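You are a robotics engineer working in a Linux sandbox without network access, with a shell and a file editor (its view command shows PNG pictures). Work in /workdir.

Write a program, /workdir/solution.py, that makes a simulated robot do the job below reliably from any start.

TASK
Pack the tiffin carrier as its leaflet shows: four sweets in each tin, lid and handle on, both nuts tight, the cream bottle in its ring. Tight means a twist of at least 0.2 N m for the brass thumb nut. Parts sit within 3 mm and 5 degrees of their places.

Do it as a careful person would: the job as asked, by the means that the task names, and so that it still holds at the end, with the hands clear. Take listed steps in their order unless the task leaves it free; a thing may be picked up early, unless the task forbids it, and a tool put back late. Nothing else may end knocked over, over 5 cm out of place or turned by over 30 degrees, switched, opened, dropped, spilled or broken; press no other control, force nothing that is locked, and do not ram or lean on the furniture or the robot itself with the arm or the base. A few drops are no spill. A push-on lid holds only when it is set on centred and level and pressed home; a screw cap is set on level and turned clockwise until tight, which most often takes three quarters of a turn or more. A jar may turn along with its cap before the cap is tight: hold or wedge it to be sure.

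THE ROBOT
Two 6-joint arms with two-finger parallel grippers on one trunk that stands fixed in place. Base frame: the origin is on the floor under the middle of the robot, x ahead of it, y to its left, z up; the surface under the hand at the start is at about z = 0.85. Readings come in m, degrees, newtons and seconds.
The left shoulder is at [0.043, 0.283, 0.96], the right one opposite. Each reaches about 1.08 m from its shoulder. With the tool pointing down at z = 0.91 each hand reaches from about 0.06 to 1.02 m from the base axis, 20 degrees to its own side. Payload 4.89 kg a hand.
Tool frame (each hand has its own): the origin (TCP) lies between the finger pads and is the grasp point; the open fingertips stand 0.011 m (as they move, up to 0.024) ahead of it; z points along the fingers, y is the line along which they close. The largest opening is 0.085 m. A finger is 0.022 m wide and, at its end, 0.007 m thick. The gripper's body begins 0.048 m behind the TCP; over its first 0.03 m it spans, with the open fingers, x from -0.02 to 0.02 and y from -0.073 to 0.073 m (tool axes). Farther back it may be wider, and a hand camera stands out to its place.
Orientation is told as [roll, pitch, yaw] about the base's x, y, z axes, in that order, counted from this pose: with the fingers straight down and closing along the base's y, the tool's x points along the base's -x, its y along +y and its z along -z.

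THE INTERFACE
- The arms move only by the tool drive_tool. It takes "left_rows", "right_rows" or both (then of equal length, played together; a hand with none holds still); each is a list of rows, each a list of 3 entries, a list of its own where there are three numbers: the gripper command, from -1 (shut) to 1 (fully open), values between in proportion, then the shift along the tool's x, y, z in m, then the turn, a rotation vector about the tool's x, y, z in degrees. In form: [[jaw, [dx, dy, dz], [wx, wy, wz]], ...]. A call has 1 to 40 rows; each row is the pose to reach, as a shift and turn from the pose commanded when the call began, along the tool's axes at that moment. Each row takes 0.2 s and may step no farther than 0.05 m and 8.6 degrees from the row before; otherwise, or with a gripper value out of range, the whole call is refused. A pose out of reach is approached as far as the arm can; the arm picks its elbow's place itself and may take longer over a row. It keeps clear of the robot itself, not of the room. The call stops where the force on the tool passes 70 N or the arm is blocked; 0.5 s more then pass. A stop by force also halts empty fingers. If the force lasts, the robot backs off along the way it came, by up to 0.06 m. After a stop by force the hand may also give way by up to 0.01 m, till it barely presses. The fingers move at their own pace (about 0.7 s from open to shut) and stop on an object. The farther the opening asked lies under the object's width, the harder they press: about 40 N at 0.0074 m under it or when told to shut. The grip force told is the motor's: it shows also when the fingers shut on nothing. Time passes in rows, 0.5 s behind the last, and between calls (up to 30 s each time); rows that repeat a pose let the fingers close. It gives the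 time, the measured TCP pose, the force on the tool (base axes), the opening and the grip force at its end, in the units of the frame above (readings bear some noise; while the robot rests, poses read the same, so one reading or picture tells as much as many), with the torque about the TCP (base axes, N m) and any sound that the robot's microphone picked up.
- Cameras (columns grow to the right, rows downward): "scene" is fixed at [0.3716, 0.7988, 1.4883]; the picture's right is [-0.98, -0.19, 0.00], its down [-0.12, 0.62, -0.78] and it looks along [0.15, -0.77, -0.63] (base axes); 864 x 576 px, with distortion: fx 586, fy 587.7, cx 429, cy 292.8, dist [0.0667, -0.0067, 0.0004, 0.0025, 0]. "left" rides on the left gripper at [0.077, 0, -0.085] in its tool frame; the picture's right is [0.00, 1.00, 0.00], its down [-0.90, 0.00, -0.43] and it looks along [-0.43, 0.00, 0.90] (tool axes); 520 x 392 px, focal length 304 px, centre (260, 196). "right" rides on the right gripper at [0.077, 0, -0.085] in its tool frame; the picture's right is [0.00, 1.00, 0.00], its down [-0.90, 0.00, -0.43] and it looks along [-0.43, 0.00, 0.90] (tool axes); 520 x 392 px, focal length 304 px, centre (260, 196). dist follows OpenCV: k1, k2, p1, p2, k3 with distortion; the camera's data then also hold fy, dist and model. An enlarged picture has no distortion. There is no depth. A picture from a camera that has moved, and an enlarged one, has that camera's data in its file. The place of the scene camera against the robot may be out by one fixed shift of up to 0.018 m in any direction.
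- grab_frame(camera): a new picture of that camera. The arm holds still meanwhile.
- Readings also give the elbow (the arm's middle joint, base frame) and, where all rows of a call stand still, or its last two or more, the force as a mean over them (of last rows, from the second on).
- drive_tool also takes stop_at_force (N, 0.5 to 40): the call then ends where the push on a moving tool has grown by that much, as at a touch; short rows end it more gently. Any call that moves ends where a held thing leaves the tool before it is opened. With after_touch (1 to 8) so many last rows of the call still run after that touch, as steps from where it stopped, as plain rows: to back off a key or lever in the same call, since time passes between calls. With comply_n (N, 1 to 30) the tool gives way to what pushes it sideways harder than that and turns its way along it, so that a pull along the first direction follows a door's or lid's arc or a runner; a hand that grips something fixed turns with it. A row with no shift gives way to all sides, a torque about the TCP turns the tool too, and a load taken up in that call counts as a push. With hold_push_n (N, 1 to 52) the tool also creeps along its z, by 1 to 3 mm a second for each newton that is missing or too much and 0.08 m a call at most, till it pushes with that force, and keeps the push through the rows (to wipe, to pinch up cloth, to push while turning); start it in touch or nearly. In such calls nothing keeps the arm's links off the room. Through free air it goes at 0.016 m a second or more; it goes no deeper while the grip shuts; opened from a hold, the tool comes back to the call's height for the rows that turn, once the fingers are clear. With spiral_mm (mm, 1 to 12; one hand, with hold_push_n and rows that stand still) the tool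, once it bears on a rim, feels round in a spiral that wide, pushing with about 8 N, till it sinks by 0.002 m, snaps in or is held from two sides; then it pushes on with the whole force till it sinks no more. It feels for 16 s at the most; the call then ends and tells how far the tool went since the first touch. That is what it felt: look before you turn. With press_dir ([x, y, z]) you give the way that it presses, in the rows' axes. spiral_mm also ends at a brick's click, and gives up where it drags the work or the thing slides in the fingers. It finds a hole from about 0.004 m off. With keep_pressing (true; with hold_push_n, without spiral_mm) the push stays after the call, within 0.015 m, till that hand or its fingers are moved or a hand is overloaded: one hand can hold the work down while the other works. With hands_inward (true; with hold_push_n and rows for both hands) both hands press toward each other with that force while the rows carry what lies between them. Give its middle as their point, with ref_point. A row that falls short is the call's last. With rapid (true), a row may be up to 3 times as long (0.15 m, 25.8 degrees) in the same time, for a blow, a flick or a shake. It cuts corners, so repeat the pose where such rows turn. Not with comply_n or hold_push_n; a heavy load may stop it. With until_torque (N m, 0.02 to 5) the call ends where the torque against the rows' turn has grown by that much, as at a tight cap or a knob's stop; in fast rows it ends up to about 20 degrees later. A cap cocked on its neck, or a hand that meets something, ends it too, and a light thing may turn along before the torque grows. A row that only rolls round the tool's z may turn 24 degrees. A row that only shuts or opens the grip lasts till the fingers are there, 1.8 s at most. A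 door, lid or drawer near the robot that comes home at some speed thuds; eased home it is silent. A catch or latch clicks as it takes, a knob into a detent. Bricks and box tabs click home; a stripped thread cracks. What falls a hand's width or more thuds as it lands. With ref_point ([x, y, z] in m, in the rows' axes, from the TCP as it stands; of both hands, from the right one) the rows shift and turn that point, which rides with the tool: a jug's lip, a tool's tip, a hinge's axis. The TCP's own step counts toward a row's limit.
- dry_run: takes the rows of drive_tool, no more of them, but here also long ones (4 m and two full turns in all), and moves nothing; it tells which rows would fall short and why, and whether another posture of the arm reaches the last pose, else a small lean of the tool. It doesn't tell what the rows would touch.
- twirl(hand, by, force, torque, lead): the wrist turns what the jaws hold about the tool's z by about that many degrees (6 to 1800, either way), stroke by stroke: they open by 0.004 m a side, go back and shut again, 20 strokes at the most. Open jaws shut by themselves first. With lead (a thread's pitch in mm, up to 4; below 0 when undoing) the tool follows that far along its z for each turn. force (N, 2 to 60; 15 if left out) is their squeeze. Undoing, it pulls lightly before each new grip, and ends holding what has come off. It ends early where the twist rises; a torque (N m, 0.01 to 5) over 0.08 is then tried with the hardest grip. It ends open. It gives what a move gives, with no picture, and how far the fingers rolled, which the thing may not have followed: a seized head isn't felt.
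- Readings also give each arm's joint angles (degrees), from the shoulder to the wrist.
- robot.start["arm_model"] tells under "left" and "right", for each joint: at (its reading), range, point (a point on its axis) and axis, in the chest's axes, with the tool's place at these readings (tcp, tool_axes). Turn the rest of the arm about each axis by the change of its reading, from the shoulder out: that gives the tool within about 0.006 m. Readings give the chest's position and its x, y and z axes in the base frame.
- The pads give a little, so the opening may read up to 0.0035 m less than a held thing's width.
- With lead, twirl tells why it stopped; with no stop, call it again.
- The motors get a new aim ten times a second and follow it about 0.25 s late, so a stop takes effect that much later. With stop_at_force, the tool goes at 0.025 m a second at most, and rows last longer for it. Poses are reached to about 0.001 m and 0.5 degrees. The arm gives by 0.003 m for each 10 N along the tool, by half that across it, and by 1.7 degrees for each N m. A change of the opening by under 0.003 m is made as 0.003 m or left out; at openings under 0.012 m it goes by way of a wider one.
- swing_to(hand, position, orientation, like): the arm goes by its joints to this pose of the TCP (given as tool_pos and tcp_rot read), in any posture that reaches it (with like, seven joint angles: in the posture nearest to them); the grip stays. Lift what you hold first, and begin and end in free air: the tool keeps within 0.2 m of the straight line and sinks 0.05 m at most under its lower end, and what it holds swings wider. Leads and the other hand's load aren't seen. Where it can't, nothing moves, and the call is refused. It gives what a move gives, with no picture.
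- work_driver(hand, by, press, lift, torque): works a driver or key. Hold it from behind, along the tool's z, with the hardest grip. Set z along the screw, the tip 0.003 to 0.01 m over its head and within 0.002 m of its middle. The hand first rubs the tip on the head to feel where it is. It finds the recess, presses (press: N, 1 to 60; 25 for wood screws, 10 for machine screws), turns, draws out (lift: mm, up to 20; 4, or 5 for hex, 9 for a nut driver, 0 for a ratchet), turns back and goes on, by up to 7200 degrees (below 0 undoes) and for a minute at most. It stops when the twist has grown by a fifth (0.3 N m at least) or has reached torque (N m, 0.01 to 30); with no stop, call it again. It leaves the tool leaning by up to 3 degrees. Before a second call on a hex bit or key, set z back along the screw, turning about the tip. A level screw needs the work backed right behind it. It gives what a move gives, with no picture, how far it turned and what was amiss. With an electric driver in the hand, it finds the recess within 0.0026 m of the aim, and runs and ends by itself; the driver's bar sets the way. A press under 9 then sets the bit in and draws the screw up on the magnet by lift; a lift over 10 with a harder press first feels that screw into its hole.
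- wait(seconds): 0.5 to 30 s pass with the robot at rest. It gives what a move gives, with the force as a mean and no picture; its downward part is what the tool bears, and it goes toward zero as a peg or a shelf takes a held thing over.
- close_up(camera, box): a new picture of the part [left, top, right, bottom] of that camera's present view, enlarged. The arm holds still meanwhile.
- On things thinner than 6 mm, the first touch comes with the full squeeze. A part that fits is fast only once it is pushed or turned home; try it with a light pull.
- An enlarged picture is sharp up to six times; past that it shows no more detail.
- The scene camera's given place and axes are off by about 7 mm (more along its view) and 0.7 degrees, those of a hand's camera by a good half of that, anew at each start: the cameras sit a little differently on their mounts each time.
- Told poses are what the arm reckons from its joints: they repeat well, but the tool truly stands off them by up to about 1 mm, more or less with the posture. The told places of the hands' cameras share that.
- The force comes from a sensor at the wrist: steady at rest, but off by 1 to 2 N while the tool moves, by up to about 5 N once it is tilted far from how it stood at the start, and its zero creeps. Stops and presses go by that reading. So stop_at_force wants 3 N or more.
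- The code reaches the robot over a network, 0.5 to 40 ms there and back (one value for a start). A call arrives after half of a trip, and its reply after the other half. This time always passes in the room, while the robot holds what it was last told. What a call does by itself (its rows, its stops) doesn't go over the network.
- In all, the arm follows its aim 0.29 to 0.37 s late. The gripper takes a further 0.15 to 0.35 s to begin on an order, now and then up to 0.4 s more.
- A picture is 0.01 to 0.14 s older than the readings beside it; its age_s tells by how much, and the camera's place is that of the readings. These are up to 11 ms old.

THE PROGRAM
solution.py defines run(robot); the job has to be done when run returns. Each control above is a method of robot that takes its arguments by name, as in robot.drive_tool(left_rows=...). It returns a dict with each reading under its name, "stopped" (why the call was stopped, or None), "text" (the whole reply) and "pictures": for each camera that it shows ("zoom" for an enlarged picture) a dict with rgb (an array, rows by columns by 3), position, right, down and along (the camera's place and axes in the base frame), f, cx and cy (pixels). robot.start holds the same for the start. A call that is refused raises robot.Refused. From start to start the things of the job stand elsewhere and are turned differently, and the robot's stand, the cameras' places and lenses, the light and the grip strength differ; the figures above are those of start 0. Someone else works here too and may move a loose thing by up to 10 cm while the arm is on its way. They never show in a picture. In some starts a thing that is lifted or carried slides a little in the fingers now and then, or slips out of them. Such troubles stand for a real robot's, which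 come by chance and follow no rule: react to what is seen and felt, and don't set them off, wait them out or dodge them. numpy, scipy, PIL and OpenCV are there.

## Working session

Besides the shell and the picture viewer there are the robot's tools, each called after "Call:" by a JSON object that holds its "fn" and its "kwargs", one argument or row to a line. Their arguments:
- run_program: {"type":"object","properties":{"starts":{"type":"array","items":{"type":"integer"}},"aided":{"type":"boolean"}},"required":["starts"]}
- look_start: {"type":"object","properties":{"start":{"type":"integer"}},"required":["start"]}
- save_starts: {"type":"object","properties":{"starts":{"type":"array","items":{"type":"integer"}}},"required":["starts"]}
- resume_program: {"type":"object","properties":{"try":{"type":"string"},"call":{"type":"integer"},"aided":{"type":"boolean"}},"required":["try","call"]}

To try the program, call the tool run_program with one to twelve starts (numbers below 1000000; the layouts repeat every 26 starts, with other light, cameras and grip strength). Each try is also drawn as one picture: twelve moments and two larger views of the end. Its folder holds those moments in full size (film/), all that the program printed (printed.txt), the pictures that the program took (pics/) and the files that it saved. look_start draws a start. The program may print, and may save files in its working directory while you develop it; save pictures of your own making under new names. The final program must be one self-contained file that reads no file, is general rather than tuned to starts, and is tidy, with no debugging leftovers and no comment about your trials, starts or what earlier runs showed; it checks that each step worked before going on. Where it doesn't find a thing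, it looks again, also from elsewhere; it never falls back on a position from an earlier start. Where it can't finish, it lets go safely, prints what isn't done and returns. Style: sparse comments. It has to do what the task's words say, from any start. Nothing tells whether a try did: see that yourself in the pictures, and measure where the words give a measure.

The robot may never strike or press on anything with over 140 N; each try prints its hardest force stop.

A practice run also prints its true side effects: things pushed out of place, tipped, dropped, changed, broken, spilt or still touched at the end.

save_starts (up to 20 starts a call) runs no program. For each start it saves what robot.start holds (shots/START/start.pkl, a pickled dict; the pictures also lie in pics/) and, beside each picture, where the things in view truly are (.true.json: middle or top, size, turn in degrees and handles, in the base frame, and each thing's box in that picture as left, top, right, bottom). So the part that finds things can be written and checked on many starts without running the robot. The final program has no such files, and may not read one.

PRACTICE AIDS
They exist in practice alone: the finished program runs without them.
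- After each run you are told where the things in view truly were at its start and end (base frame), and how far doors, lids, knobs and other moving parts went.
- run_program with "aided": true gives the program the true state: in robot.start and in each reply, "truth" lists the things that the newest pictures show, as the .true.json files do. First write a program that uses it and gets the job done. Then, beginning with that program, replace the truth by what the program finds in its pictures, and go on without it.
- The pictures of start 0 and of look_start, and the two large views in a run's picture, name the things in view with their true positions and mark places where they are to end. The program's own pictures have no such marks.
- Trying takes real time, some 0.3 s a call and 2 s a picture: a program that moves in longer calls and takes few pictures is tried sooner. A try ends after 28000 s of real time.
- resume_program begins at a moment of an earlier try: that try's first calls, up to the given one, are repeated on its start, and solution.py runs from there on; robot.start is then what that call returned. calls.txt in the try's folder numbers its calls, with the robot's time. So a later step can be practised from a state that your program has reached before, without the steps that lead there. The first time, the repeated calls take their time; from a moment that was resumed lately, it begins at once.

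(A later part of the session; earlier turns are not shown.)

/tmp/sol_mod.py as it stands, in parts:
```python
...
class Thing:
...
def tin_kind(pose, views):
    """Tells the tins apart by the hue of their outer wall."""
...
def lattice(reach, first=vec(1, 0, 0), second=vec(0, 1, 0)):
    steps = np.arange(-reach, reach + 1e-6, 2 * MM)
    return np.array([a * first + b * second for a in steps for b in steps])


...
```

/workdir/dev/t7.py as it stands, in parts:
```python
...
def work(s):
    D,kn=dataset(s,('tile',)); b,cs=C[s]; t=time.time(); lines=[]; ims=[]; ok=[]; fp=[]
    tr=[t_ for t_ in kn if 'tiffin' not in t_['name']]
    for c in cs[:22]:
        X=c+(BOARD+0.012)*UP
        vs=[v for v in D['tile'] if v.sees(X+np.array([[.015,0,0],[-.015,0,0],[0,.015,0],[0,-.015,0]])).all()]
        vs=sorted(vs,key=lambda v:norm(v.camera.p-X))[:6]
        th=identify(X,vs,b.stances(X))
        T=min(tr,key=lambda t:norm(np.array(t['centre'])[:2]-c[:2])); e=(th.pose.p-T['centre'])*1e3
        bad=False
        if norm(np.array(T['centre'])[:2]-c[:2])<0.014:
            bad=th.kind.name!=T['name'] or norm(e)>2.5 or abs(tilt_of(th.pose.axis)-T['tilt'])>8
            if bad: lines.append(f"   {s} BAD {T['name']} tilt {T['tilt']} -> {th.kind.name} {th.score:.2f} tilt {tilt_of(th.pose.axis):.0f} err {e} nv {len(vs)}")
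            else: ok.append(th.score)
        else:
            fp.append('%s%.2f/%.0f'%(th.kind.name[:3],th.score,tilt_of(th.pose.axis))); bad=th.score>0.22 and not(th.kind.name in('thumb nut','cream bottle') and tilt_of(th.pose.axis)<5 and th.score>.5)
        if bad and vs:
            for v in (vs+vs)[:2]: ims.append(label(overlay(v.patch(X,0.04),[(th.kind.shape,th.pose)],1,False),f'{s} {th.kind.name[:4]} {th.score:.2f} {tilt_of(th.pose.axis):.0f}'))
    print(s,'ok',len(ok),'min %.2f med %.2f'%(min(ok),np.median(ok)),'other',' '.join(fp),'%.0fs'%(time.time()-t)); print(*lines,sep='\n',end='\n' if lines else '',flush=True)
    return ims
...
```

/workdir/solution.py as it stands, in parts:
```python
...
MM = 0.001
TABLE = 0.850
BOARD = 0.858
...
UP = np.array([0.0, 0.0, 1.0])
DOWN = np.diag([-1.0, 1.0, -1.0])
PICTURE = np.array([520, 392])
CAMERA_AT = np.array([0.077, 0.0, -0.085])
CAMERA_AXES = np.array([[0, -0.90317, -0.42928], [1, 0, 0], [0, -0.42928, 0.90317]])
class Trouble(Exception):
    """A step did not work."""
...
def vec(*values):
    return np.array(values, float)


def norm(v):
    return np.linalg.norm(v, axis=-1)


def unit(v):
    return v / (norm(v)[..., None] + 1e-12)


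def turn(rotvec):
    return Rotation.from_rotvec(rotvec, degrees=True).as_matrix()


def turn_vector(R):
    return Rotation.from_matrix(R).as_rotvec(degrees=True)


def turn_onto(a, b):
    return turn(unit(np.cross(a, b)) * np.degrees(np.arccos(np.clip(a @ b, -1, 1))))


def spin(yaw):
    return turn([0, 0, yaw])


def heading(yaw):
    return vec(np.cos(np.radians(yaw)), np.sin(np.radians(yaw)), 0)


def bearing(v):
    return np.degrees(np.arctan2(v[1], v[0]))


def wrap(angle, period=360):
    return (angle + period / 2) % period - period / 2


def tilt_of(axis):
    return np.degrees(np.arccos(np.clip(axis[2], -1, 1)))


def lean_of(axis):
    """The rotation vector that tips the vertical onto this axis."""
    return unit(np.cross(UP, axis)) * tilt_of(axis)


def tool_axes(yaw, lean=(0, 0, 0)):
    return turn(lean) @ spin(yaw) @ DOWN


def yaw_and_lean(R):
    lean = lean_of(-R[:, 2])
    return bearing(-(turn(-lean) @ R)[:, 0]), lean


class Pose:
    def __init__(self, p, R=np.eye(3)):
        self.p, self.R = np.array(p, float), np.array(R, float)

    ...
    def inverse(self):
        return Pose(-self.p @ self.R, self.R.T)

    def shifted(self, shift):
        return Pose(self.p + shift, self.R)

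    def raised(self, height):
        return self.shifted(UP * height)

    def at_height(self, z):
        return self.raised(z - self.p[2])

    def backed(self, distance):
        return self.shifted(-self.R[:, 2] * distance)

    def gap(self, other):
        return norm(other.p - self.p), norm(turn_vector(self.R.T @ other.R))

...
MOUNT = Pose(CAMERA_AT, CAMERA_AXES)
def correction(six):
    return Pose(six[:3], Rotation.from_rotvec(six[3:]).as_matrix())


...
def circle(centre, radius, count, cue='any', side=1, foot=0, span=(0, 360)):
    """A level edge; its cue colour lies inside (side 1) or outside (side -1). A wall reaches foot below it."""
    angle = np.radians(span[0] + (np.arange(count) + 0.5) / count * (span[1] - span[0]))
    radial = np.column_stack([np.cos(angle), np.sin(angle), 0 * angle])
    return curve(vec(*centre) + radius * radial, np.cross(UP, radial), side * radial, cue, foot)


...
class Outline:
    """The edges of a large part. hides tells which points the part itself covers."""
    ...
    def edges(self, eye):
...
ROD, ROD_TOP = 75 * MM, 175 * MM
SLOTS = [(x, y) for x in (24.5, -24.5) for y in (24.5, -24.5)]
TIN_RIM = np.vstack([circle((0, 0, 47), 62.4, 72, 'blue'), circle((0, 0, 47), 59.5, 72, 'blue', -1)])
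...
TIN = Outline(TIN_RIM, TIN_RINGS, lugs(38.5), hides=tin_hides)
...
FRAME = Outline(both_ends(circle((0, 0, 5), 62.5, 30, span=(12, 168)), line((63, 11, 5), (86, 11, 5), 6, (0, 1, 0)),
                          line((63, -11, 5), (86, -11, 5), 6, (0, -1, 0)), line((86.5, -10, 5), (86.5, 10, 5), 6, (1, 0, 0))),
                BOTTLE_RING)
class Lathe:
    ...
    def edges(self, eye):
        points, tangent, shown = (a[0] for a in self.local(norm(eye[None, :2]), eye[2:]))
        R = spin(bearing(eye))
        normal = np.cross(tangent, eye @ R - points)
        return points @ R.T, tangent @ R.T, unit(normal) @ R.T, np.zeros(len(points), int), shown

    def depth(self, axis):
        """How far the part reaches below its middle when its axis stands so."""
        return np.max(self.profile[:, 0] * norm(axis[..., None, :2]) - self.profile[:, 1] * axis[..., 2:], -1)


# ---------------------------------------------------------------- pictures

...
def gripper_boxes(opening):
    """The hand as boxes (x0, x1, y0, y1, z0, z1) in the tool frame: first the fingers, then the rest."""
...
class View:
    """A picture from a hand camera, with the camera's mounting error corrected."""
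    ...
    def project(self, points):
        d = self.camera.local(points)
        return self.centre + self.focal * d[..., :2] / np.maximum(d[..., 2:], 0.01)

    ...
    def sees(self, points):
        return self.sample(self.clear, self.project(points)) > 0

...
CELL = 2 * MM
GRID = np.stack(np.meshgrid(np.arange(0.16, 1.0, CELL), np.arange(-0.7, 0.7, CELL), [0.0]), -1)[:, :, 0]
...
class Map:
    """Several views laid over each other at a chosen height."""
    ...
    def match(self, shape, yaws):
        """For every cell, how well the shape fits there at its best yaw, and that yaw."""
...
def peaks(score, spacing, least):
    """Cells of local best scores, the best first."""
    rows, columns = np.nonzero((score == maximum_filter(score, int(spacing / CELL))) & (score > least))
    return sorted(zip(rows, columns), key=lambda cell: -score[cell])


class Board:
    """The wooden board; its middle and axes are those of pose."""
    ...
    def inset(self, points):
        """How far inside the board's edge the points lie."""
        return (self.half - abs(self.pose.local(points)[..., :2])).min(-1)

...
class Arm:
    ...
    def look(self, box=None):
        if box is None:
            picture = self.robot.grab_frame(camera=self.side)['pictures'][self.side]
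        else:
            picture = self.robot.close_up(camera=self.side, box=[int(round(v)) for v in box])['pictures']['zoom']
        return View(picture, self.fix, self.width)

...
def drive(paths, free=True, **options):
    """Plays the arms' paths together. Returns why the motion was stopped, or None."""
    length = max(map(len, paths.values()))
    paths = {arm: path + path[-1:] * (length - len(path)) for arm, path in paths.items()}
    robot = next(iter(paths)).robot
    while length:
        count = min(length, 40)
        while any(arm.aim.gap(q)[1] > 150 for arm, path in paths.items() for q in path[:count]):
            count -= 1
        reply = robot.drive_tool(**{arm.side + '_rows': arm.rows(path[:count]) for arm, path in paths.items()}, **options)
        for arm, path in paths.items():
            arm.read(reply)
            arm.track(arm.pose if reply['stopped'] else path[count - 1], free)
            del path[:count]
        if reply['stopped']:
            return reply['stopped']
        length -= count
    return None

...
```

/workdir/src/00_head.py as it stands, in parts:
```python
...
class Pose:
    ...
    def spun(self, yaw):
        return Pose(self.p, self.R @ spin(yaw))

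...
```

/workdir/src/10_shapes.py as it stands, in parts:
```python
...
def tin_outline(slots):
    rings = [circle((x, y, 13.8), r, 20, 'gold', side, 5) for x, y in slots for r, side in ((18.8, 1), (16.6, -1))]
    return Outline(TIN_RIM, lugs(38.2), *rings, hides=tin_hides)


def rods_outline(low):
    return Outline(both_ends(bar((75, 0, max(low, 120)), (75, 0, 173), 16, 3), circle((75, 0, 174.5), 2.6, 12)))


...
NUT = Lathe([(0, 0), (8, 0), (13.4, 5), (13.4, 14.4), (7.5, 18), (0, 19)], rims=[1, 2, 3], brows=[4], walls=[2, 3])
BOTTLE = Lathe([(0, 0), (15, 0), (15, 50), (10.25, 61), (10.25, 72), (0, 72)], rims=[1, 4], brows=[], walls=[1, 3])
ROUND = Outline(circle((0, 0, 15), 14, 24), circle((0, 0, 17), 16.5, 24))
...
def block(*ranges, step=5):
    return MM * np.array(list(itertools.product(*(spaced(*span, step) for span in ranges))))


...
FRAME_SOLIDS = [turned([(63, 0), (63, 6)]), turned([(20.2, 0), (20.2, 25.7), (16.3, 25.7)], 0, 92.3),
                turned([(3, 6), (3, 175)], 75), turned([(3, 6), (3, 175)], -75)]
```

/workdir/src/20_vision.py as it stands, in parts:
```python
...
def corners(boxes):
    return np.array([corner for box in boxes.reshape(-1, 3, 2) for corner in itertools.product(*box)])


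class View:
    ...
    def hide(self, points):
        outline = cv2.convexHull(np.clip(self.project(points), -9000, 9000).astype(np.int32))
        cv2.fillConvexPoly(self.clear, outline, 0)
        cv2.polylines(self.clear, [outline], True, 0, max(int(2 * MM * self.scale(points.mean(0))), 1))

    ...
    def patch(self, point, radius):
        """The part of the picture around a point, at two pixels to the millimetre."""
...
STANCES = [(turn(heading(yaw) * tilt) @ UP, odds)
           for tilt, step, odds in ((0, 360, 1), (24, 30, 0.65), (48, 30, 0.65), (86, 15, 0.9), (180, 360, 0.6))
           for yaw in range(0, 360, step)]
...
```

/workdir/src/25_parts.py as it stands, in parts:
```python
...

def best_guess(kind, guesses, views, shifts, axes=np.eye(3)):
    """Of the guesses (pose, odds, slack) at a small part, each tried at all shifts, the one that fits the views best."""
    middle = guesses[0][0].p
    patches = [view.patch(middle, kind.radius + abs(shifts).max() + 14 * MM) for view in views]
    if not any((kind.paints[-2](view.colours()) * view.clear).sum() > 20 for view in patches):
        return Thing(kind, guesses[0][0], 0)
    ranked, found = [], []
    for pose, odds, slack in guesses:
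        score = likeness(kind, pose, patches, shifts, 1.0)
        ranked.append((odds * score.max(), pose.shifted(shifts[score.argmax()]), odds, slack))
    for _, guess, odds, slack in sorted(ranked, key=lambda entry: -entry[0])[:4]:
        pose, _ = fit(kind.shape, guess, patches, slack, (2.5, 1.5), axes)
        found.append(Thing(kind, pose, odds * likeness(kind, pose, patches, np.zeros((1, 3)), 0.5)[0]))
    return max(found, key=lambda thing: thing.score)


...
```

```bash
cd /workdir; cat > src/30_arm.py <<'E'


# ---------------------------------------------------------------- arms

ROOMY = 15 * MM


def room(boxes, pose, points):
    """The least distance, up to ROOMY, from the points to boxes that ride with pose."""
    local = pose.local(points)
    low, high = boxes[:, ::2], boxes[:, 1::2]
    local = local[((local > low.min(0) - ROOMY) & (local < high.max(0) + ROOMY)).all(1), None]
    return norm(np.maximum(np.maximum(low - local, local - high), 0)).min(initial=ROOMY)


class Arm:
    """One arm with its gripper and camera. load is the thing it holds, posed in the tool frame."""

    def __init__(self, robot, side):
        self.robot, self.side = robot, side
        self.sign = 1 if side == 'left' else -1
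        self.base = vec(*robot.start['chest position']) + robot.start['arm_model'][side]['point'][0]
        self.focal = robot.start['pictures'][side]['f']
        self.home = Pose([0.4, 0.47 * self.sign, 1.15], DOWN)
        self.fix = np.zeros(6)
        self.read(robot.start)
        self.aim = self.pose
        self.opening = 85 * MM
        self.load = self.hold = None

    def read(self, reply):
        def get(name):
            return np.array(reply[f'{self.side}_{name}'], float)
        if f'{self.side}_tool_pos' in reply:
            self.pose = Pose(get('tool_pos'), Rotation.from_euler('xyz', get('tcp_rot'), degrees=True).as_matrix() @ DOWN)
            self.force, self.torque = get('force'), get('ft_torque')
            self.width, self.squeeze = float(get('grip_width')), float(get('finger_force'))
        return reply

    def azimuth(self, pose):
        reach = (pose.backed(0.242).p - self.base)[:2]
        return bearing(reach) - np.degrees(np.arcsin(min(0.133 / norm(reach), 1)))

    def wrist(self, pose):
        """The middles of the two wrist joints and of the forearm's end."""
        across = heading(self.azimuth(pose) + 90)
        outer = pose.backed(0.242).p
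        inner = outer - 0.1 * unit(np.cross(pose.axis, across))
        return np.array([outer, inner, inner - 0.133 * across])

    def wrist_turn(self, pose):
        return wrap(yaw_and_lean(pose.R)[0] - self.azimuth(pose))

    def stretch(self, pose):
        """The share of the arm's length that this pose needs."""
        return norm(self.wrist(pose)[2] - self.base) / 0.817

    def reaches(self, pose):
        return (0.3 < self.stretch(pose) < 0.985 and abs(self.wrist_turn(pose)) < 165 and pose.p[0] > 0.27
                and pose.axis @ heading(self.azimuth(pose)) > -0.39 and tilt_of(-pose.axis) < 49)

    def effort(self, pose):
        """How awkward a pose is for this arm."""
        if not self.reaches(pose):
            return np.inf
        return abs(self.wrist_turn(pose)) / 25 + 200 * max(self.stretch(pose) - 0.88, 0) + 60 * max(-self.sign * pose.p[1], 0)

    def lowered_to_reach(self, pose, lowest):
        while self.stretch(pose) > 0.98 and pose.p[2] > lowest:
            pose = pose.at_height(max(pose.p[2] - 3 * MM, lowest))
        return pose

    def clearance(self, pose, opening, obstacles, load=None):
        wrist = min(norm(obstacles - joint).min() for joint in self.wrist(pose)) - 0.065
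        return min(wrist, room(gripper_boxes(opening), pose, obstacles),
                   room(load.kind.boxes, pose @ load.pose, obstacles) if load else ROOMY)

    def droop(self, pose):
        """How far the hand and its load hang below the TCP."""
        points = np.vstack([corners(gripper_boxes(0))] + ([self.load.body] if self.load else []))
        return pose.p[2] - pose(points)[:, 2].min()

    def vantage(self, target, eye, lowest, yaw=0, aside=(0, 0)):
        """A tool pose whose camera looks at the target from eye, or from as near to it as the arm reaches."""
        sight = unit(tool_axes(yaw) @ CAMERA_AXES @ vec(*aside, 1))
        for back in np.arange(0, 0.5, 0.01):
            point = eye + back * unit((vec(0.4, self.base[1], 0) - eye) * LEVEL)
            point[2] = max(eye[2] - back, min(eye[2], lowest + 0.09))
            R = turn_onto(sight, unit(target - point)) @ tool_axes(yaw)
            pose = Pose(point - R @ CAMERA_AT, R)
            pose = pose.at_height(max(pose.p[2], lowest))
            if self.reaches(pose):
                return pose
        return None

    def path(self, goals, step, start=None):
        """Poses through the goals; the tool turns the way round that the wrist allows."""
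        poses, a = [], start or self.aim
        for b in goals:
            ends = [np.r_[q.p, self.azimuth(q) + self.wrist_turn(q), yaw_and_lean(q.R)[1]] for q in (a, b)]
            way = ends[1] - ends[0]
            count = int(max(norm(way[:3]) / step, np.hypot(way[3], norm(way[4:])) / 7.5)) + 1
            for s in ends[0] + np.arange(1, count + 1)[:, None] / count * way:
                poses.append(Pose(s[:3], tool_axes(s[3], s[4:])))
            a = b
        return poses

    def track(self, goal, share):
        """Rows count from the commanded pose, which is not told: follow it, and let the readings pull on it."""
        distance, angle = goal.gap(self.pose)
        share = 1 if distance > 8 * MM or angle > 3 else share
        self.aim = Pose(goal.p + share * (self.pose.p - goal.p),
                        goal.R @ turn(share * turn_vector(goal.R.T @ self.pose.R)))

    def play(self, poses, free=True, **options):
        """Drives through the poses. Returns why the motion was stopped, or None."""
        jaw = float(np.clip(self.opening / 0.0425 - 1, -1, 1))
        while poses:
            batch = list(itertools.takewhile(lambda q: self.aim.gap(q)[1] < 170, poses[:40]))
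            rows = [[jaw, self.aim.local(q.p).tolist(), turn_vector(self.aim.R.T @ q.R).tolist()] for q in batch]
            reply = self.read(self.robot.drive_tool(**{self.side + '_rows': rows}, **options))
            if reply['stopped']:
                self.aim = self.pose
                return reply['stopped']
            self.track(batch[-1], 0.3 * free)
            poses = poses[len(batch):]
            if poses and batch[-1].gap(self.aim)[0] > 8 * MM:
                return 'out of reach'
        return None

    def move(self, *goals, step=0.045):
        stopped = self.play(self.path(goals + goals[-1:], step))
        distance, angle = goals[-1].gap(self.pose)
        if stopped or distance > 6 * MM or angle > 3:
            raise Trouble(f'the {self.side} arm did not arrive ({stopped or "out of reach"})')

    def touch(self, goal, force=3, step=4 * MM):
        """Moves gently towards the goal. Returns whether something was met on the way."""
        return bool(self.play(self.path([goal], step), stop_at_force=force))

    def grip(self, opening):
        self.opening = opening
        self.play([self.aim] * 3, free=False)

    def rest(self, seconds=0.5):
        self.read(self.robot.wait(seconds=seconds))

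    def holds(self):
        return self.squeeze > 1.2 and self.width > max(self.hold.width - 4.5 * MM, self.opening + 0.5 * MM)

    def look(self, box=None):
        if box is None:
            picture = self.robot.grab_frame(camera=self.side)['pictures'][self.side]
        else:
            picture = self.robot.close_up(camera=self.side, box=[int(round(v)) for v in box])['pictures']['zoom']
        return View(picture, self.fix, self.width)

    def look_at(self, point, radius, past_load=True):
        """An enlarged picture of what lies within radius of the point."""
        d = (self.pose @ MOUNT @ correction(self.fix)).local(point)
        half = PICTURE / 2 * np.clip(radius / max(d[2], 0.01) * self.focal / (PICTURE[1] / 2), 1 / 6, 1)
        middle = np.clip(PICTURE / 2 + self.focal * d[:2] / max(d[2], 0.01), half, PICTURE - half)
        view = self.look(np.r_[middle - half, middle + half])
        for solid in self.load.kind.solids if self.load and past_load else ():
            view.hide((self.pose @ self.load.pose)(solid))
        return view

    def regard_load(self):
        """Measures how the load sits in the fingers."""
        if not self.holds():
            raise Trouble(f'the {self.load.kind.name} slipped out')
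        kind, pose, tool = self.load.kind, self.pose @ self.load.pose, self.pose.R
        view = self.look_at(pose(kind.middle), kind.radius + 10 * MM, past_load=False)
        if kind.small:
            guesses = [(pose, 1, (1, 0.5, 1, 1, 2, 1))]
            guesses += [(Pose(pose.p, turn(tool[:, 1] * pitch) @ pose.R), 0.8, (1.5, 0.5, 1.5, 1, 8, 1)) for pitch in range(-45, 46, 15)]
            found = best_guess(kind, guesses, [view], lattice(6 * MM, 0 * UP, tool[:, 2]), tool)
            pose, good = found.pose, found.score > 0.15
        else:
            grip = self.pose(UP * 15 * MM)
            starts = [Pose(grip + R @ (pose.p - grip), R @ pose.R) for R in (turn(tool[:, 1] * pitch) for pitch in (0, -6, 6))]
            fits = [fit(kind.shape, start, [view], (3, 2, 3, 3, 3, 3), (6, 3, 1.5, 0.8), tool) for start in starts]
            pose, share = max(fits, key=lambda entry: entry[1])
            good = share > 0.4
        if not good:
            raise Trouble(f'the {kind.name} has shifted in the fingers')
        self.load.pose = self.pose.inverse() @ pose
E
cat > src/40_cell.py <<'E'


# ---------------------------------------------------------------- the work place

def surroundings():
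    """Keep-out points in the board's frame: its edge, the leaning leaflet and the clutter at both ends."""
    wall = block((0, 0), (-600, 600), (0, 280), step=10)[::1]
    wall[:, 0] = 218 * MM + (wall[:, 2] + 8 * MM) * np.tan(np.radians(30))
    edge = [block((x, x), (-400, 400), (0, 0)) for x in (165, -165)] + [block((-165, 165), (y, y), (0, 0)) for y in (400, -400)]
    ends = [block((0, 250), (515, 515), (0, 130), step=10), block((90, 240), (-530, -422), (18, 18), step=10),
            block((245, 245), (-540, -290), (0, 120), step=10)]
    return np.unique(np.vstack([wall] + edge + ends), axis=0)


def cheapest(options, penalty):
    """The (cost, option) that is cheapest once its penalty is added."""
    best = np.inf, None
    for cost, option in sorted(options, key=lambda entry: entry[0]):
        if cost >= best[0]:
            break
        best = min(best, (cost + penalty(option), option), key=lambda entry: entry[0])
    return best


class Carrier:
    """The frame with what has been packed so far; those things are posed in the frame's own axes."""

    def __init__(self):
        self.pose = None
        self.layers = [Thing(BASE, Pose([0, 0, 0]))]
        self.sweets, self.nuts, self.bottle = {}, {}, None

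    @property
    def top(self):
        return self.layers[-1]

    @property
    def top_pose(self):
        return self.pose @ self.top.pose

    @property
    def height(self):
        return BOARD + max(ROD_TOP, self.top.body[:, 2].max())

    @property
    def free_slots(self):
        return [slot for slot in SLOTS if slot not in self.sweets] if self.top.kind in TINS else []

    @property
    def body(self):
        fitted = [thing.body for thing in self.layers + list(self.nuts.values()) + [self.bottle] if thing]
        return self.pose(np.vstack(fitted + [self.top.pose(thing.body) for thing in self.sweets.values()]))

    def outline(self):
        return tin_outline(self.free_slots) if self.top.kind in TINS else self.top.kind.shape

    def measure(self, views, slack=(3, 3, 1, 0.3, 0.3, 2), least=0.4):
        """Fits the top layer and then the rods."""
        top, share = fit(self.outline(), self.top_pose, views, slack, (5, 2.5, 1.2))
        if share < least:
            raise Trouble('the carrier is not where it was')
        frame = top @ self.top.pose.inverse()
        frame = Pose([*(top.p - frame.R @ (self.top.pose.p * LEVEL))[:2], BOARD], spin(frame.yaw))
        rods = rods_outline(self.top.body[:, 2].max() / MM + 2 if BASE is not self.top.kind is not YOKE else 166 * (self.top.kind is YOKE))
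        self.pose, _ = fit(rods, frame, views, (0.8, 0.8, 0.3, 0.01, 0.01, 0.5), (2.5, 1.2))
        if self.top.kind is not BASE:
            self.top.pose = self.pose.inverse() @ top


class Cell:
    """Knows where things are, and moves the arms among them."""

    def __init__(self, robot):
        self.arms = [Arm(robot, 'left'), Arm(robot, 'right')]
        self.carrier, self.loose, self.board, self.surveys = Carrier(), [], None, 0

    def obstacles(self, near, radius=0.4, without=None):
        if self.board is None:
            return vec(0, 0, 0)[None]
        groups = [self.board.pose(SURROUNDINGS)] + [thing.body for thing in self.loose if thing is not without]
        points = np.vstack(groups + ([self.carrier.body] if self.carrier.pose else []))
        return points[norm((points - near)[:, :2]) < radius]

    def route(self, arm, goal, pull):
        """Up, across and down, drawn in towards the arm's base by pull; lower where the arm would not reach."""
        ends = arm.aim, goal
        height = self.carrier.height + 14 * MM + max(map(arm.droop, ends))
        inward = [q.shifted(pull * unit((arm.base - q.p) * LEVEL)) for q in ends if pull]
        high = [q.at_height(max(q.p[2], height)) for q in (arm.aim, *inward, goal)]
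        return [arm.lowered_to_reach(q, min(q.p[2] for q in ends)) for q in high[:1] + arm.path(high[1:], 0.04, high[0])]

    def go(self, arm, goal, opening=None):
        for other in self.arms:
            if other is not arm and other.aim.gap(other.home)[0] > 0.02:
                self.travel(other, other.home)
        if opening is not None:
            arm.opening = opening
        self.travel(arm, goal)

    def travel(self, arm, goal):
        obstacles = self.obstacles((arm.aim.p + goal.p) / 2, norm(goal.p - arm.aim.p) / 2 + 0.5)

        def tightness(route):
            least = min(arm.clearance(q, max(arm.width, arm.opening), obstacles, arm.load) for q in route[1:-1] or route)
            return 1 / least - 1 / ROOMY if least > 2.5 * MM else np.inf

        _, route = cheapest([(200 * pull, self.route(arm, goal, pull)) for pull in (0, 0.06, 0.12, 0.2)], tightness)
        if route is None:
            raise Trouble('there is no free way')
        rises, sinks = route[0].p[2] > arm.aim.p[2] + MM, route[-1].p[2] > goal.p[2] + MM
        arm.move(*route[:1] * 2 * rises, *route[1:-1], *route[-1:] * 2 * sinks, goal)

    def view_from(self, arm, target, eye, **options):
        """Takes the camera to eye, or as near as it gets. Returns whether it came there."""
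        pose = arm.vantage(target, eye, self.carrier.height + 40 * MM, **options)
        if pose is not None:
            self.go(arm, pose, None if arm.load else 85 * MM)
        return pose is not None

    def circle_round(self, arm, target, radius, count=3, without=None):
        """Enlarged views of the target from several sides where nothing stands in the way."""
        obstacles, views = self.obstacles(target, 0.25, without) - target, []
        height = max(self.carrier.height + 0.12 - target[2], 0.2)
        eyes = [vec(-back, side, height) for back, side in ((0.1, 0.1), (0.03, 0), (0.1, -0.1), (0.02, 0.13), (0.02, -0.13), (0.16, 0))]

        def hidden(eye):
            along = obstacles @ unit(eye)
            return np.sum((along > 20 * MM) & (norm(np.cross(obstacles, unit(eye))) < 15 * MM)) > 40

        chosen = sorted(eyes, key=hidden)[:count]
        for eye in sorted(chosen, key=lambda eye: eye[1] * np.sign(target[1] - arm.aim.p[1])):
            if self.view_from(arm, target, target + eye):
                views.append(arm.look_at(target, radius))
        if not views:
            raise Trouble('a view is out of reach')
        return views

    def prepare(self):
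        """Finds the board, and corrects each hand camera's mounting by looking at a tin from all round."""
        views = []
        for arm in self.arms:
            arm.move(arm.vantage(vec(0.54, 0.24 * arm.sign, BOARD), vec(0.42, 0.24 * arm.sign, 1.40), 1.2))
            views.append(arm.look())
        scene = Map(views)
        self.board = Board(scene)
        score, yaws = scene.match(TIN, range(0, 180, 10))
        cells = peaks(score * (self.board.inset(GRID) > -0.1), 0.1, 0.2)[:3]
        tins = [Pose(GRID[cell] + BOARD * UP, spin(yaws[cell])) for cell in cells]
        for arm in self.arms:
            if not any(self.calibrate(arm, tin) for tin in sorted(tins, key=lambda tin: norm(tin.p - self.board.pose(vec(0, 0.2 * arm.sign, 0))))):
                raise Trouble('no tin was seen')

    def calibrate(self, arm, tin):
        target, views = tin.p + 0.03 * UP, []
        for yaw, back, height, aside in ((0, 0.08, 0.40, (-0.4 * arm.sign, -0.25)), (-75, 0.06, 0.31, (0, 0)),
                                         (-60, 0.13, 0.27, (-0.3, -0.2)), (0, 0.05, 0.28, (0, 0)), (0, 0.24, 0.25, (0, 0)),
                                         (60, 0.13, 0.27, (0.3, -0.2)), (75, 0.06, 0.31, (0, 0))):
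            if self.view_from(arm, target, target - back * heading(yaw) + height * UP, yaw=yaw, aside=aside):
                views.append(arm.look_at(target, 0.085))
        arm.fix[:] = 0
        tin, _ = fit(Outline(TIN_RIM), tin, views, (10, 10, 3, 2, 2, 0.01), (12, 6, 3), fix=arm.fix)
        return fit(TIN, tin, views, (3, 3, 3, 2, 2, 10), (4, 2, 1, 0.6), fix=arm.fix)[1] > 0.7

    def survey(self):
        """Looks over the whole board, each time from somewhere else, and lists what lies about."""
        views, tiles = [], []
        dx, dy = ((0, 0), (-0.03, 0.06), (0.02, -0.05))[self.surveys % 3]
        self.surveys += 1
        for arm in sorted(self.arms, key=lambda arm: -arm.aim.gap(arm.home)[0]):
            for back, ahead, side in ((-0.16, -0.07, 0.08), (0.05, 0.11, 0.08), (0.05, 0.11, 0.36), (-0.16, -0.07, 0.36)):
                y = (side + dy) * arm.sign
                if self.view_from(arm, self.board.pose(vec(ahead, y, 0)), self.board.pose(vec(back + dx, y, 0.38))):
                    views.append(arm.look())
                    tiles += [arm.look((x, y, x + 200, y + 151)) for x in (0, 160, 320) for y in (0, 120, 240)]
        scene = Map(views)
        self.board, self.loose = Board(scene), []
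        free = (self.board.inset(GRID) > -0.12) & (abs(self.board.pose.local(GRID)[..., 0]) < 0.235)
        self.find_large(scene, tiles, free)
        self.find_small(scene, tiles, free)

    def find_large(self, scene, tiles, free):
        def find(shape, yaws, area, base=BOARD):
            score, yaw = scene.match(shape, yaws, base)
            cell = np.unravel_index((score * area).argmax(), area.shape)
            if score[cell] < 0.3:
                return None
            pose = Pose(GRID[cell] + base * UP, spin(yaw[cell]))
            views = [view for view in tiles if view.sees(pose(shape.table[:, :3])).mean() > 0.4]
            pose, share = fit(shape, pose, views or scene.views, (4, 4, 3, 3, 3, 5), (5, 2.5, 1.2))
            return pose if share > 0.35 else None

        def claim(body):
            outline = cv2.convexHull(np.round((body[:, :2] - GRID[0, 0, :2]) / CELL).astype(np.int32))
            free[cv2.dilate(cv2.fillConvexPoly(np.zeros(free.shape, np.uint8), outline, 1), np.ones((5, 5))) > 0] = False

        carrier = self.carrier
        if carrier.top.kind is not BASE:
            top = carrier.top_pose
            top = find(carrier.outline(), top.yaw + np.arange(-30, 31, 5), norm((GRID - top.p) * LEVEL) < 0.13, top.p[2]) or top
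            frame = top @ carrier.top.pose.inverse()
            carrier.pose = Pose([*frame.p[:2], BOARD], spin(frame.yaw))
            claim(carrier.layers[0].pose(carrier.pose(FRAME_SOLIDS[0])))
        for kind in (TINS + [COVER, YOKE])[len(carrier.layers) - 1:]:
            if kind is YOKE and carrier.top.kind is BASE:
                frame = find(FRAME, range(45, 136, 5), free)
                carrier.pose = frame and Pose([*frame.p[:2], BOARD], spin(frame.yaw))
                if not frame:
                    raise Trouble('the frame was not seen')
                claim(frame(FRAME_SOLIDS[0]))
            pose = find(kind.shape, range(0, 180, 4 if kind is YOKE else 10), free)
            if pose:
                self.loose.append(Thing(tin_kind(pose, scene.views) if kind in TINS else kind, pose))
                for solid in kind.solids:
                    claim(pose(solid))
        for solid in FRAME_SOLIDS:
            claim(carrier.pose(solid))

    def find_small(self, scene, tiles, free):
        for cell in peaks(scene.match(ROUND, [0])[0] * free, 0.045, 0.04)[:28]:
            spot = GRID[cell] + (BOARD + 12 * MM) * UP
            views = [view for view in tiles if view.sees(spot + lattice(2 * MM)[::2] * 7).all()]
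            views.sort(key=lambda view: norm(view.camera.p - spot))
            thing = identify(spot, views[:6], self.board.stances(spot)) if views else None
            if thing and thing.score > 0.12 and all(norm(thing.middle - other.middle) > 20 * MM for other in self.loose):
                self.loose.append(thing)


SURROUNDINGS = surroundings()
E
cat > src/50_job.py <<'E'


# ---------------------------------------------------------------- handling

DETOUR = 100


def all_round(pose, step=5):
    return [pose.spun(yaw) for yaw in range(0, 360, step)]


class Handler(Cell):
    """Finds, takes and sets down loose things."""

    def tightness(self, arm, pose, opening, obstacles):
        """A penalty for lack of room, at this pose and on the way up from it."""
        low = pose(corners(gripper_boxes(opening)))
        if (low[:, 2] < np.where(self.board.inset(low) > -2 * MM, BOARD, TABLE) + 2.5 * MM).any():
            return np.inf
        least = ROOMY
        starts = [pose, pose.backed(0.04)] if tilt_of(-pose.axis) > 2 else [pose]
        for rise, start in itertools.product(np.arange(0, self.carrier.height + 0.03 - pose.p[2], 0.025), starts):
            least = min(least, arm.clearance(start.raised(rise), opening, obstacles))
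            if least < 1.2 * MM:
                return np.inf
        return 12 * np.log(ROOMY / least)

    def best_seat(self, arm, load, hold, seats, rise):
        """Of the poses (in base axes) that the load may take, the one that suits the arm best, with its cost."""
        obstacles, to_tool = self.obstacles(seats[0].p), load.pose.inverse()
        options = [(arm.effort((seat @ to_tool).raised(rise)) + arm.effort(seat @ to_tool) / 4, seat) for seat in seats]
        return cheapest(options, lambda seat: self.tightness(arm, seat @ to_tool, self.release_opening(load.kind, hold), obstacles))

    @staticmethod
    def release_opening(kind, hold):
        return hold.width + (5 if kind.small else 12) * MM

    def best_hold(self, arm, thing, seats, rise):
        obstacles = self.obstacles(thing.middle, without=thing)

        def penalty(hold):
            tight = self.tightness(arm, hold.pose, hold.open, obstacles)
            if thing.kind.small or tight == np.inf:
                return tight
            load = Thing(thing.kind, hold.pose.inverse() @ thing.pose)
            return tight + min(self.best_seat(arm, load, hold, seats, rise)[0], DETOUR)

        cost, hold = cheapest([(hold.cost + arm.effort(hold.pose.backed(0.05)), hold) for hold in thing.kind.holds(thing.pose)], penalty)
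        if thing.kind.small:
            cost += min(DETOUR, *(arm.effort(Pose(seat.p + (rise + 0.03) * UP, DOWN)) for seat in seats[::len(seats) // 2]))
        return cost, hold

    def stances(self, spot):
        for tin in [thing.pose for thing in self.loose if thing.kind in TINS] + [self.carrier.top_pose] * (self.carrier.top.kind in TINS):
            if norm(tin.local(spot)[:2]) < 52 * MM:
                return [(axis, tin.p[2] + (9 if odds == 1 else 12) * MM, odds) for axis, odds in STANCES]
        return list(self.board.stances(spot))

    def inspect(self, arm, thing):
        """Looks closely at a thing and corrects what is known of it. Returns whether it is as sure as needed."""
        views = self.circle_round(arm, thing.middle, thing.kind.radius + 25 * MM, without=thing)
        thing.inspected = True
        if thing.kind.small:
            found = identify(thing.pose.p, views, self.stances(thing.pose.p), reach=12 * MM)
            if found.score < 0.2:
                self.loose.remove(thing)
                return False
            thing.kind, thing.pose, thing.score = found.kind, found.pose, found.score
            return thing.score > 0.27
        thing.pose, thing.score = fit(thing.kind.shape, thing.pose, views, (4, 4, 2, 2, 2, 5), (6, 3, 1.5, 0.8))
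        return thing.score > 0.5

    def seek(self, kind, seats, rise):
        """A thing of this kind, looked at closely, with the arm and the hold to take it by."""
        likely = [thing for thing in self.loose if thing.kind is kind and thing.score > (0.17 if kind is THUMB_NUT else 0.28)]
        for thing in sorted(likely, key=lambda thing: (thing.score < 0.3) * 200 + thing.pose.tilt - 20 * thing.score):
            cost, arm = min(((self.best_hold(arm, thing, seats, rise)[0], arm) for arm in self.arms), key=lambda entry: entry[0])
            if cost == np.inf:
                continue
            if not kind.soft:
                self.carrier.measure(self.sight_carrier(arm))
            if not self.inspect(arm, thing) or thing.kind is not kind:
                break
            hold = self.best_hold(arm, thing, seats, rise)[1]
            if hold:
                return arm, thing, hold
        raise Trouble(f'no {kind.name} was found that can be taken')

    def sight_carrier(self, arm, count=3):
        top = self.carrier.top_pose
        target = vec(*top.p[:2], (top.p[2] + BOARD + ROD_TOP) / 2)
        views = []
        for back, side in ((0.13, 0.09), (0.06, 0), (0.13, -0.09))[::3 - count or 1]:
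            if self.view_from(arm, target, vec(target[0] - back, target[1] + side * arm.sign, self.carrier.height + 0.17)):
                views.append(arm.look_at(target, 0.115))
        return views

    def pick(self, arm, thing, hold):
        kind = thing.kind
        self.go(arm, hold.pose.backed(0.04), hold.open)
        view = arm.look_at(thing.middle, kind.radius + 12 * MM)
        if kind.small:
            found = best_guess(kind, [(thing.pose, 1, (1.5, 1.5, 0.3, 0.3, 0.3, 0.3))], [view], lattice(4 * MM))
            pose, there = found.pose, found.score > 0.14
        else:
            pose, share = fit(kind.shape, thing.pose, [view], (1.5, 1.5, 0.5, 0.3, 0.3, 1), (3, 1.5, 0.8))
            there = share > 0.4
        if not there:
            raise Trouble(f'the {kind.name} is no longer there')
        goal = pose @ thing.pose.inverse() @ hold.pose
        if goal.backed(0.04).gap(arm.pose)[0] > 0.8 * MM:
            arm.move(goal.backed(0.03))
        if arm.touch(goal) and goal.gap(arm.pose)[0] > 3 * MM:
            arm.move(goal.backed(0.04))
            raise Trouble(f'the fingers met something at the {kind.name}')
        arm.hold, arm.load = hold, Thing(kind, arm.pose.inverse() @ pose)
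        self.loose.remove(thing)
        arm.grip(hold.shut)
        if kind.soft and arm.squeeze < 2.5:
            arm.grip(hold.shut + 4 * MM)
            arm.grip(hold.shut - 0.6 * MM)
        arm.move(arm.lowered_to_reach(arm.aim.raised(0.06), arm.aim.p[2] + 0.02), step=0.02)
        arm.regard_load()

    def let_go(self, arm):
        """Opens the fingers a little and draws them back. Returns the thing as it was left."""
        thing = Thing(arm.load.kind, arm.pose @ arm.load.pose)
        arm.grip(max(self.release_opening(thing.kind, arm.hold), arm.opening + 4 * MM))
        arm.load = None
        arm.move(arm.aim.backed(0.04), step=0.015)
        return thing

    def free_spots(self, arm, radius):
        cells = GRID[::5, ::5].reshape(-1, 3) + BOARD * UP
        cells = cells[self.board.inset(cells) > 60 * MM]
        taken = np.vstack([self.carrier.body] + [thing.body for thing in self.loose])
        space = cKDTree(taken[:, :2]).query(cells[:, :2])[0] - radius
        merit = np.minimum(space, 0.05) - 0.08 * norm(cells - self.board.pose(vec(-0.05, -0.05 * arm.sign, 0)))
        spots = []
        for k in np.argsort(-merit):
            if space[k] > 8 * MM and all(norm(cells[k] - spot) > 0.05 for spot in spots) and len(spots) < 6:
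                spots.append(cells[k])
        return spots

    def set_aside(self, arm):
        """Sets the load down on a free part of the board: upright if the arm can, else lying ready to be stood up."""
        kind = arm.load.kind
        stances = [[UP]]
        if kind.small:
            stances += [[turn(heading(yaw) * tilt) @ UP for yaw in range(0, 360, 30)] for tilt in range(5, kind.steady + 1, 5)]
            stances += [[turn(vec(tilt, 0, 0)) @ UP for tilt in (86, -86)]]
        for axes, spot in itertools.product(stances, self.free_spots(arm, kind.radius)):
            poses = [Pose(spot + UP * (kind.shape.depth(axis) if kind.small else 0), turn(lean_of(axis))) for axis in axes]
            seat = self.best_seat(arm, arm.load, arm.hold, [q for pose in poses for q in all_round(pose, 15)], 0.05)[1]
            if seat:
                break
        else:
            raise Trouble(f'there is no room to set the {kind.name} down')
        self.go(arm, (seat @ arm.load.pose.inverse()).raised(0.03))
        arm.regard_load()
        tool = seat @ arm.load.pose.inverse()
        tool = Pose(seat.p - arm.aim.R @ arm.load.pose.p, arm.aim.R) if kind.small else tool
        arm.touch(tool.raised(BOARD - MM - tool(arm.load.body)[:, 2].min()), step=3 * MM)
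        self.loose.append(self.let_go(arm))

    def recover(self):
        """Empties the hands and looks everything over again."""
        for arm in self.arms:
            if arm.load and arm.holds():
                self.set_aside(arm)
            arm.load = None
        self.survey()


# ---------------------------------------------------------------- the job

class Packer(Handler):
    def next_step(self):
        """The part that the leaflet asks for next, the poses it may end in, the height to come from and how to put it there."""
        carrier = self.carrier
        count = len(carrier.layers) - 1
        if carrier.free_slots:
            kind = SWEETS[count - 1]
            return kind, all_round(self.slot_pose(kind, carrier.free_slots[0])), 45 * MM, self.put_sweet
        if count < 5:
            kind = (TINS + [COVER, YOKE])[count]
            return kind, all_round(carrier.pose.raised(kind.seat), 180), ROD_TOP + 8 * MM - kind.eyelet - kind.seat, self.put_layer
        if len(carrier.nuts) < 2:
            seats = [q for side in (1, -1) if side not in carrier.nuts for q in all_round(self.nut_pose(side), 15)]
            return THUMB_NUT, seats, 15 * MM, self.put_nut
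        if carrier.bottle is None:
            return CREAM, all_round(self.bottle_pose(), 15), 35 * MM, self.put_bottle
        return None

    def slot_pose(self, kind, slot):
        return self.carrier.top_pose @ Pose(vec(*slot, 9) * MM + UP * kind.shape.height / 2)

    def nut_pose(self, side):
        return self.carrier.pose @ Pose([side * ROD, 0, ROD_TOP + NUT.height / 2])

    def bottle_pose(self):
        return self.carrier.pose @ Pose(vec(0, 92.3, 4) * MM + UP * BOTTLE.height / 2)

    def advance(self):
        kind, seats, rise, _ = self.next_step()
        arm, thing, hold = self.seek(kind, seats, rise)
        self.pick(arm, thing, hold)
        _, seats, rise, put = self.next_step()
        askew = tilt_of(-arm.load.pose.axis) > 14
        seat = None if askew else self.best_seat(arm, arm.load, hold, seats, rise)[1]
        if seat is None:
            self.set_aside(arm)
        else:
            put(arm, seat, rise)

    def put_layer(self, arm, seat, rise):
        carrier, kind = self.carrier, arm.load.kind
        local = carrier.pose.inverse() @ seat

        def tool(height, shift=(0, 0, 0)):
            return (carrier.pose @ local).shifted(shift).raised(height) @ arm.load.pose.inverse()

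        self.go(arm, arm.lowered_to_reach(tool(rise + 20 * MM), tool(rise).p[2]))
        for shift in [(0, 0, 0)] * 2 + [1.6 * MM * heading(yaw) for yaw in range(0, 360, 60)]:
            arm.regard_load()
            carrier.measure([arm.look_at(carrier.pose(UP * 0.12), 0.15)], (1, 1, 0.3, 0.1, 0.1, 0.3), 0.3)
            arm.move(tool(rise, shift))
            if not arm.touch(tool(rise - 17 * MM, shift), step=2 * MM):
                break
            arm.move(tool(rise, shift))
        else:
            raise Trouble(f'the {kind.name} does not go on the rods')
        arm.touch(tool(-6 * MM), force=5)
        self.let_go(arm)
        carrier.layers.append(Thing(kind, Pose(UP * kind.seat)))
        carrier.sweets = {}
        carrier.measure(self.sight_carrier(arm), (2, 2, 3, 2, 2, 2))

    def put_sweet(self, arm, seat, rise):
        carrier, kind = self.carrier, arm.load.kind
        local = carrier.top_pose.inverse() @ seat

        def tool(height):
            return (carrier.top_pose @ local).raised(height) @ arm.load.pose.inverse()

        self.go(arm, arm.lowered_to_reach(tool(0).at_height(carrier.height + 0.05), tool(rise).p[2]))
        for height in (25 * MM, 12 * MM):
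            arm.regard_load()
            carrier.measure([arm.look_at(carrier.top_pose(UP * 0.03), 0.08)], (2, 2, 0.3, 0.1, 0.1, 1))
            arm.move(tool(height), step=0.03)
        arm.touch(tool(0.5 * MM), step=2 * MM)
        self.let_go(arm)
        carrier.sweets[carrier.free_slots[0]] = Thing(kind, local)
        self.check_sweets(arm)

    def check_sweets(self, arm):
        """Any sweet that does not stand in its ring counts as loose again."""
        carrier, views = self.carrier, []
        target = carrier.top_pose(UP * 0.025)
        for back, side in ((0.02, 0.04), (0.08, -0.04)):
            if self.view_from(arm, target, vec(target[0] - back, target[1] - side * arm.sign, carrier.height + 0.12)):
                views.append(arm.look_at(target, 0.07))
        carrier.measure(views, (2, 2, 0.5, 0.2, 0.2, 1))
        for slot, sweet in list(carrier.sweets.items()):
            seat = self.slot_pose(sweet.kind, slot)
            found = best_guess(sweet.kind, [(seat, 1, (2, 2, 1.5, 5, 5, 0.1))], views, lattice(4 * MM))
            if found.score < 0.2 or norm(found.pose.p - seat.p) > 2.6 * MM or found.pose.tilt > 5:
                del carrier.sweets[slot]
                self.loose.append(identify(seat.p, views, self.stances(seat.p), [sweet.kind], 16 * MM))

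    def put_nut(self, arm, seat, rise):
        raise SystemExit

    def put_bottle(self, arm, seat, rise):
        raise SystemExit


def run(robot):
    packer = Packer(robot)
    packer.prepare()
    packer.survey()
    for _ in range(60):
        if packer.next_step() is None:
            break
        try:
            packer.advance()
        except Trouble as trouble:
            print('Trying again:', trouble)
            packer.recover()
E
cat > dev/hooks.py <<'E'


# ---- development hooks
import pickle as _pk, base64 as _b64, zlib as _zl, io as _io, time as _time, traceback as _tb
_S = dict(calls=0, t=0.0, n=0, log=None, robot=None, truth={}, pic=0)
def L(*a):
    _S['log'].write('[%d %.0f] ' % (_S['calls'], _S['t']) + ' '.join(str(x) for x in a) + '\n'); _S['log'].flush()
def _f(p): return '(%s t%.1f y%.1f)' % (' '.join('%.1f' % v for v in p.p * 1e3), p.tilt, p.yaw)
_KINDS = {k.name: k for k in SMALL + TINS + [COVER, YOKE, BASE]}
class _P(_pk.Pickler):
    def persistent_id(self, o):
        if o is _S['robot']: return 'robot'
        if isinstance(o, Kind): return o.name
        if isinstance(o, type) and o.__name__ in ('Packer', 'Arm', 'Carrier', 'Thing', 'Pose', 'Board', 'Hold'): return '#' + o.__name__
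class _U(_pk.Unpickler):
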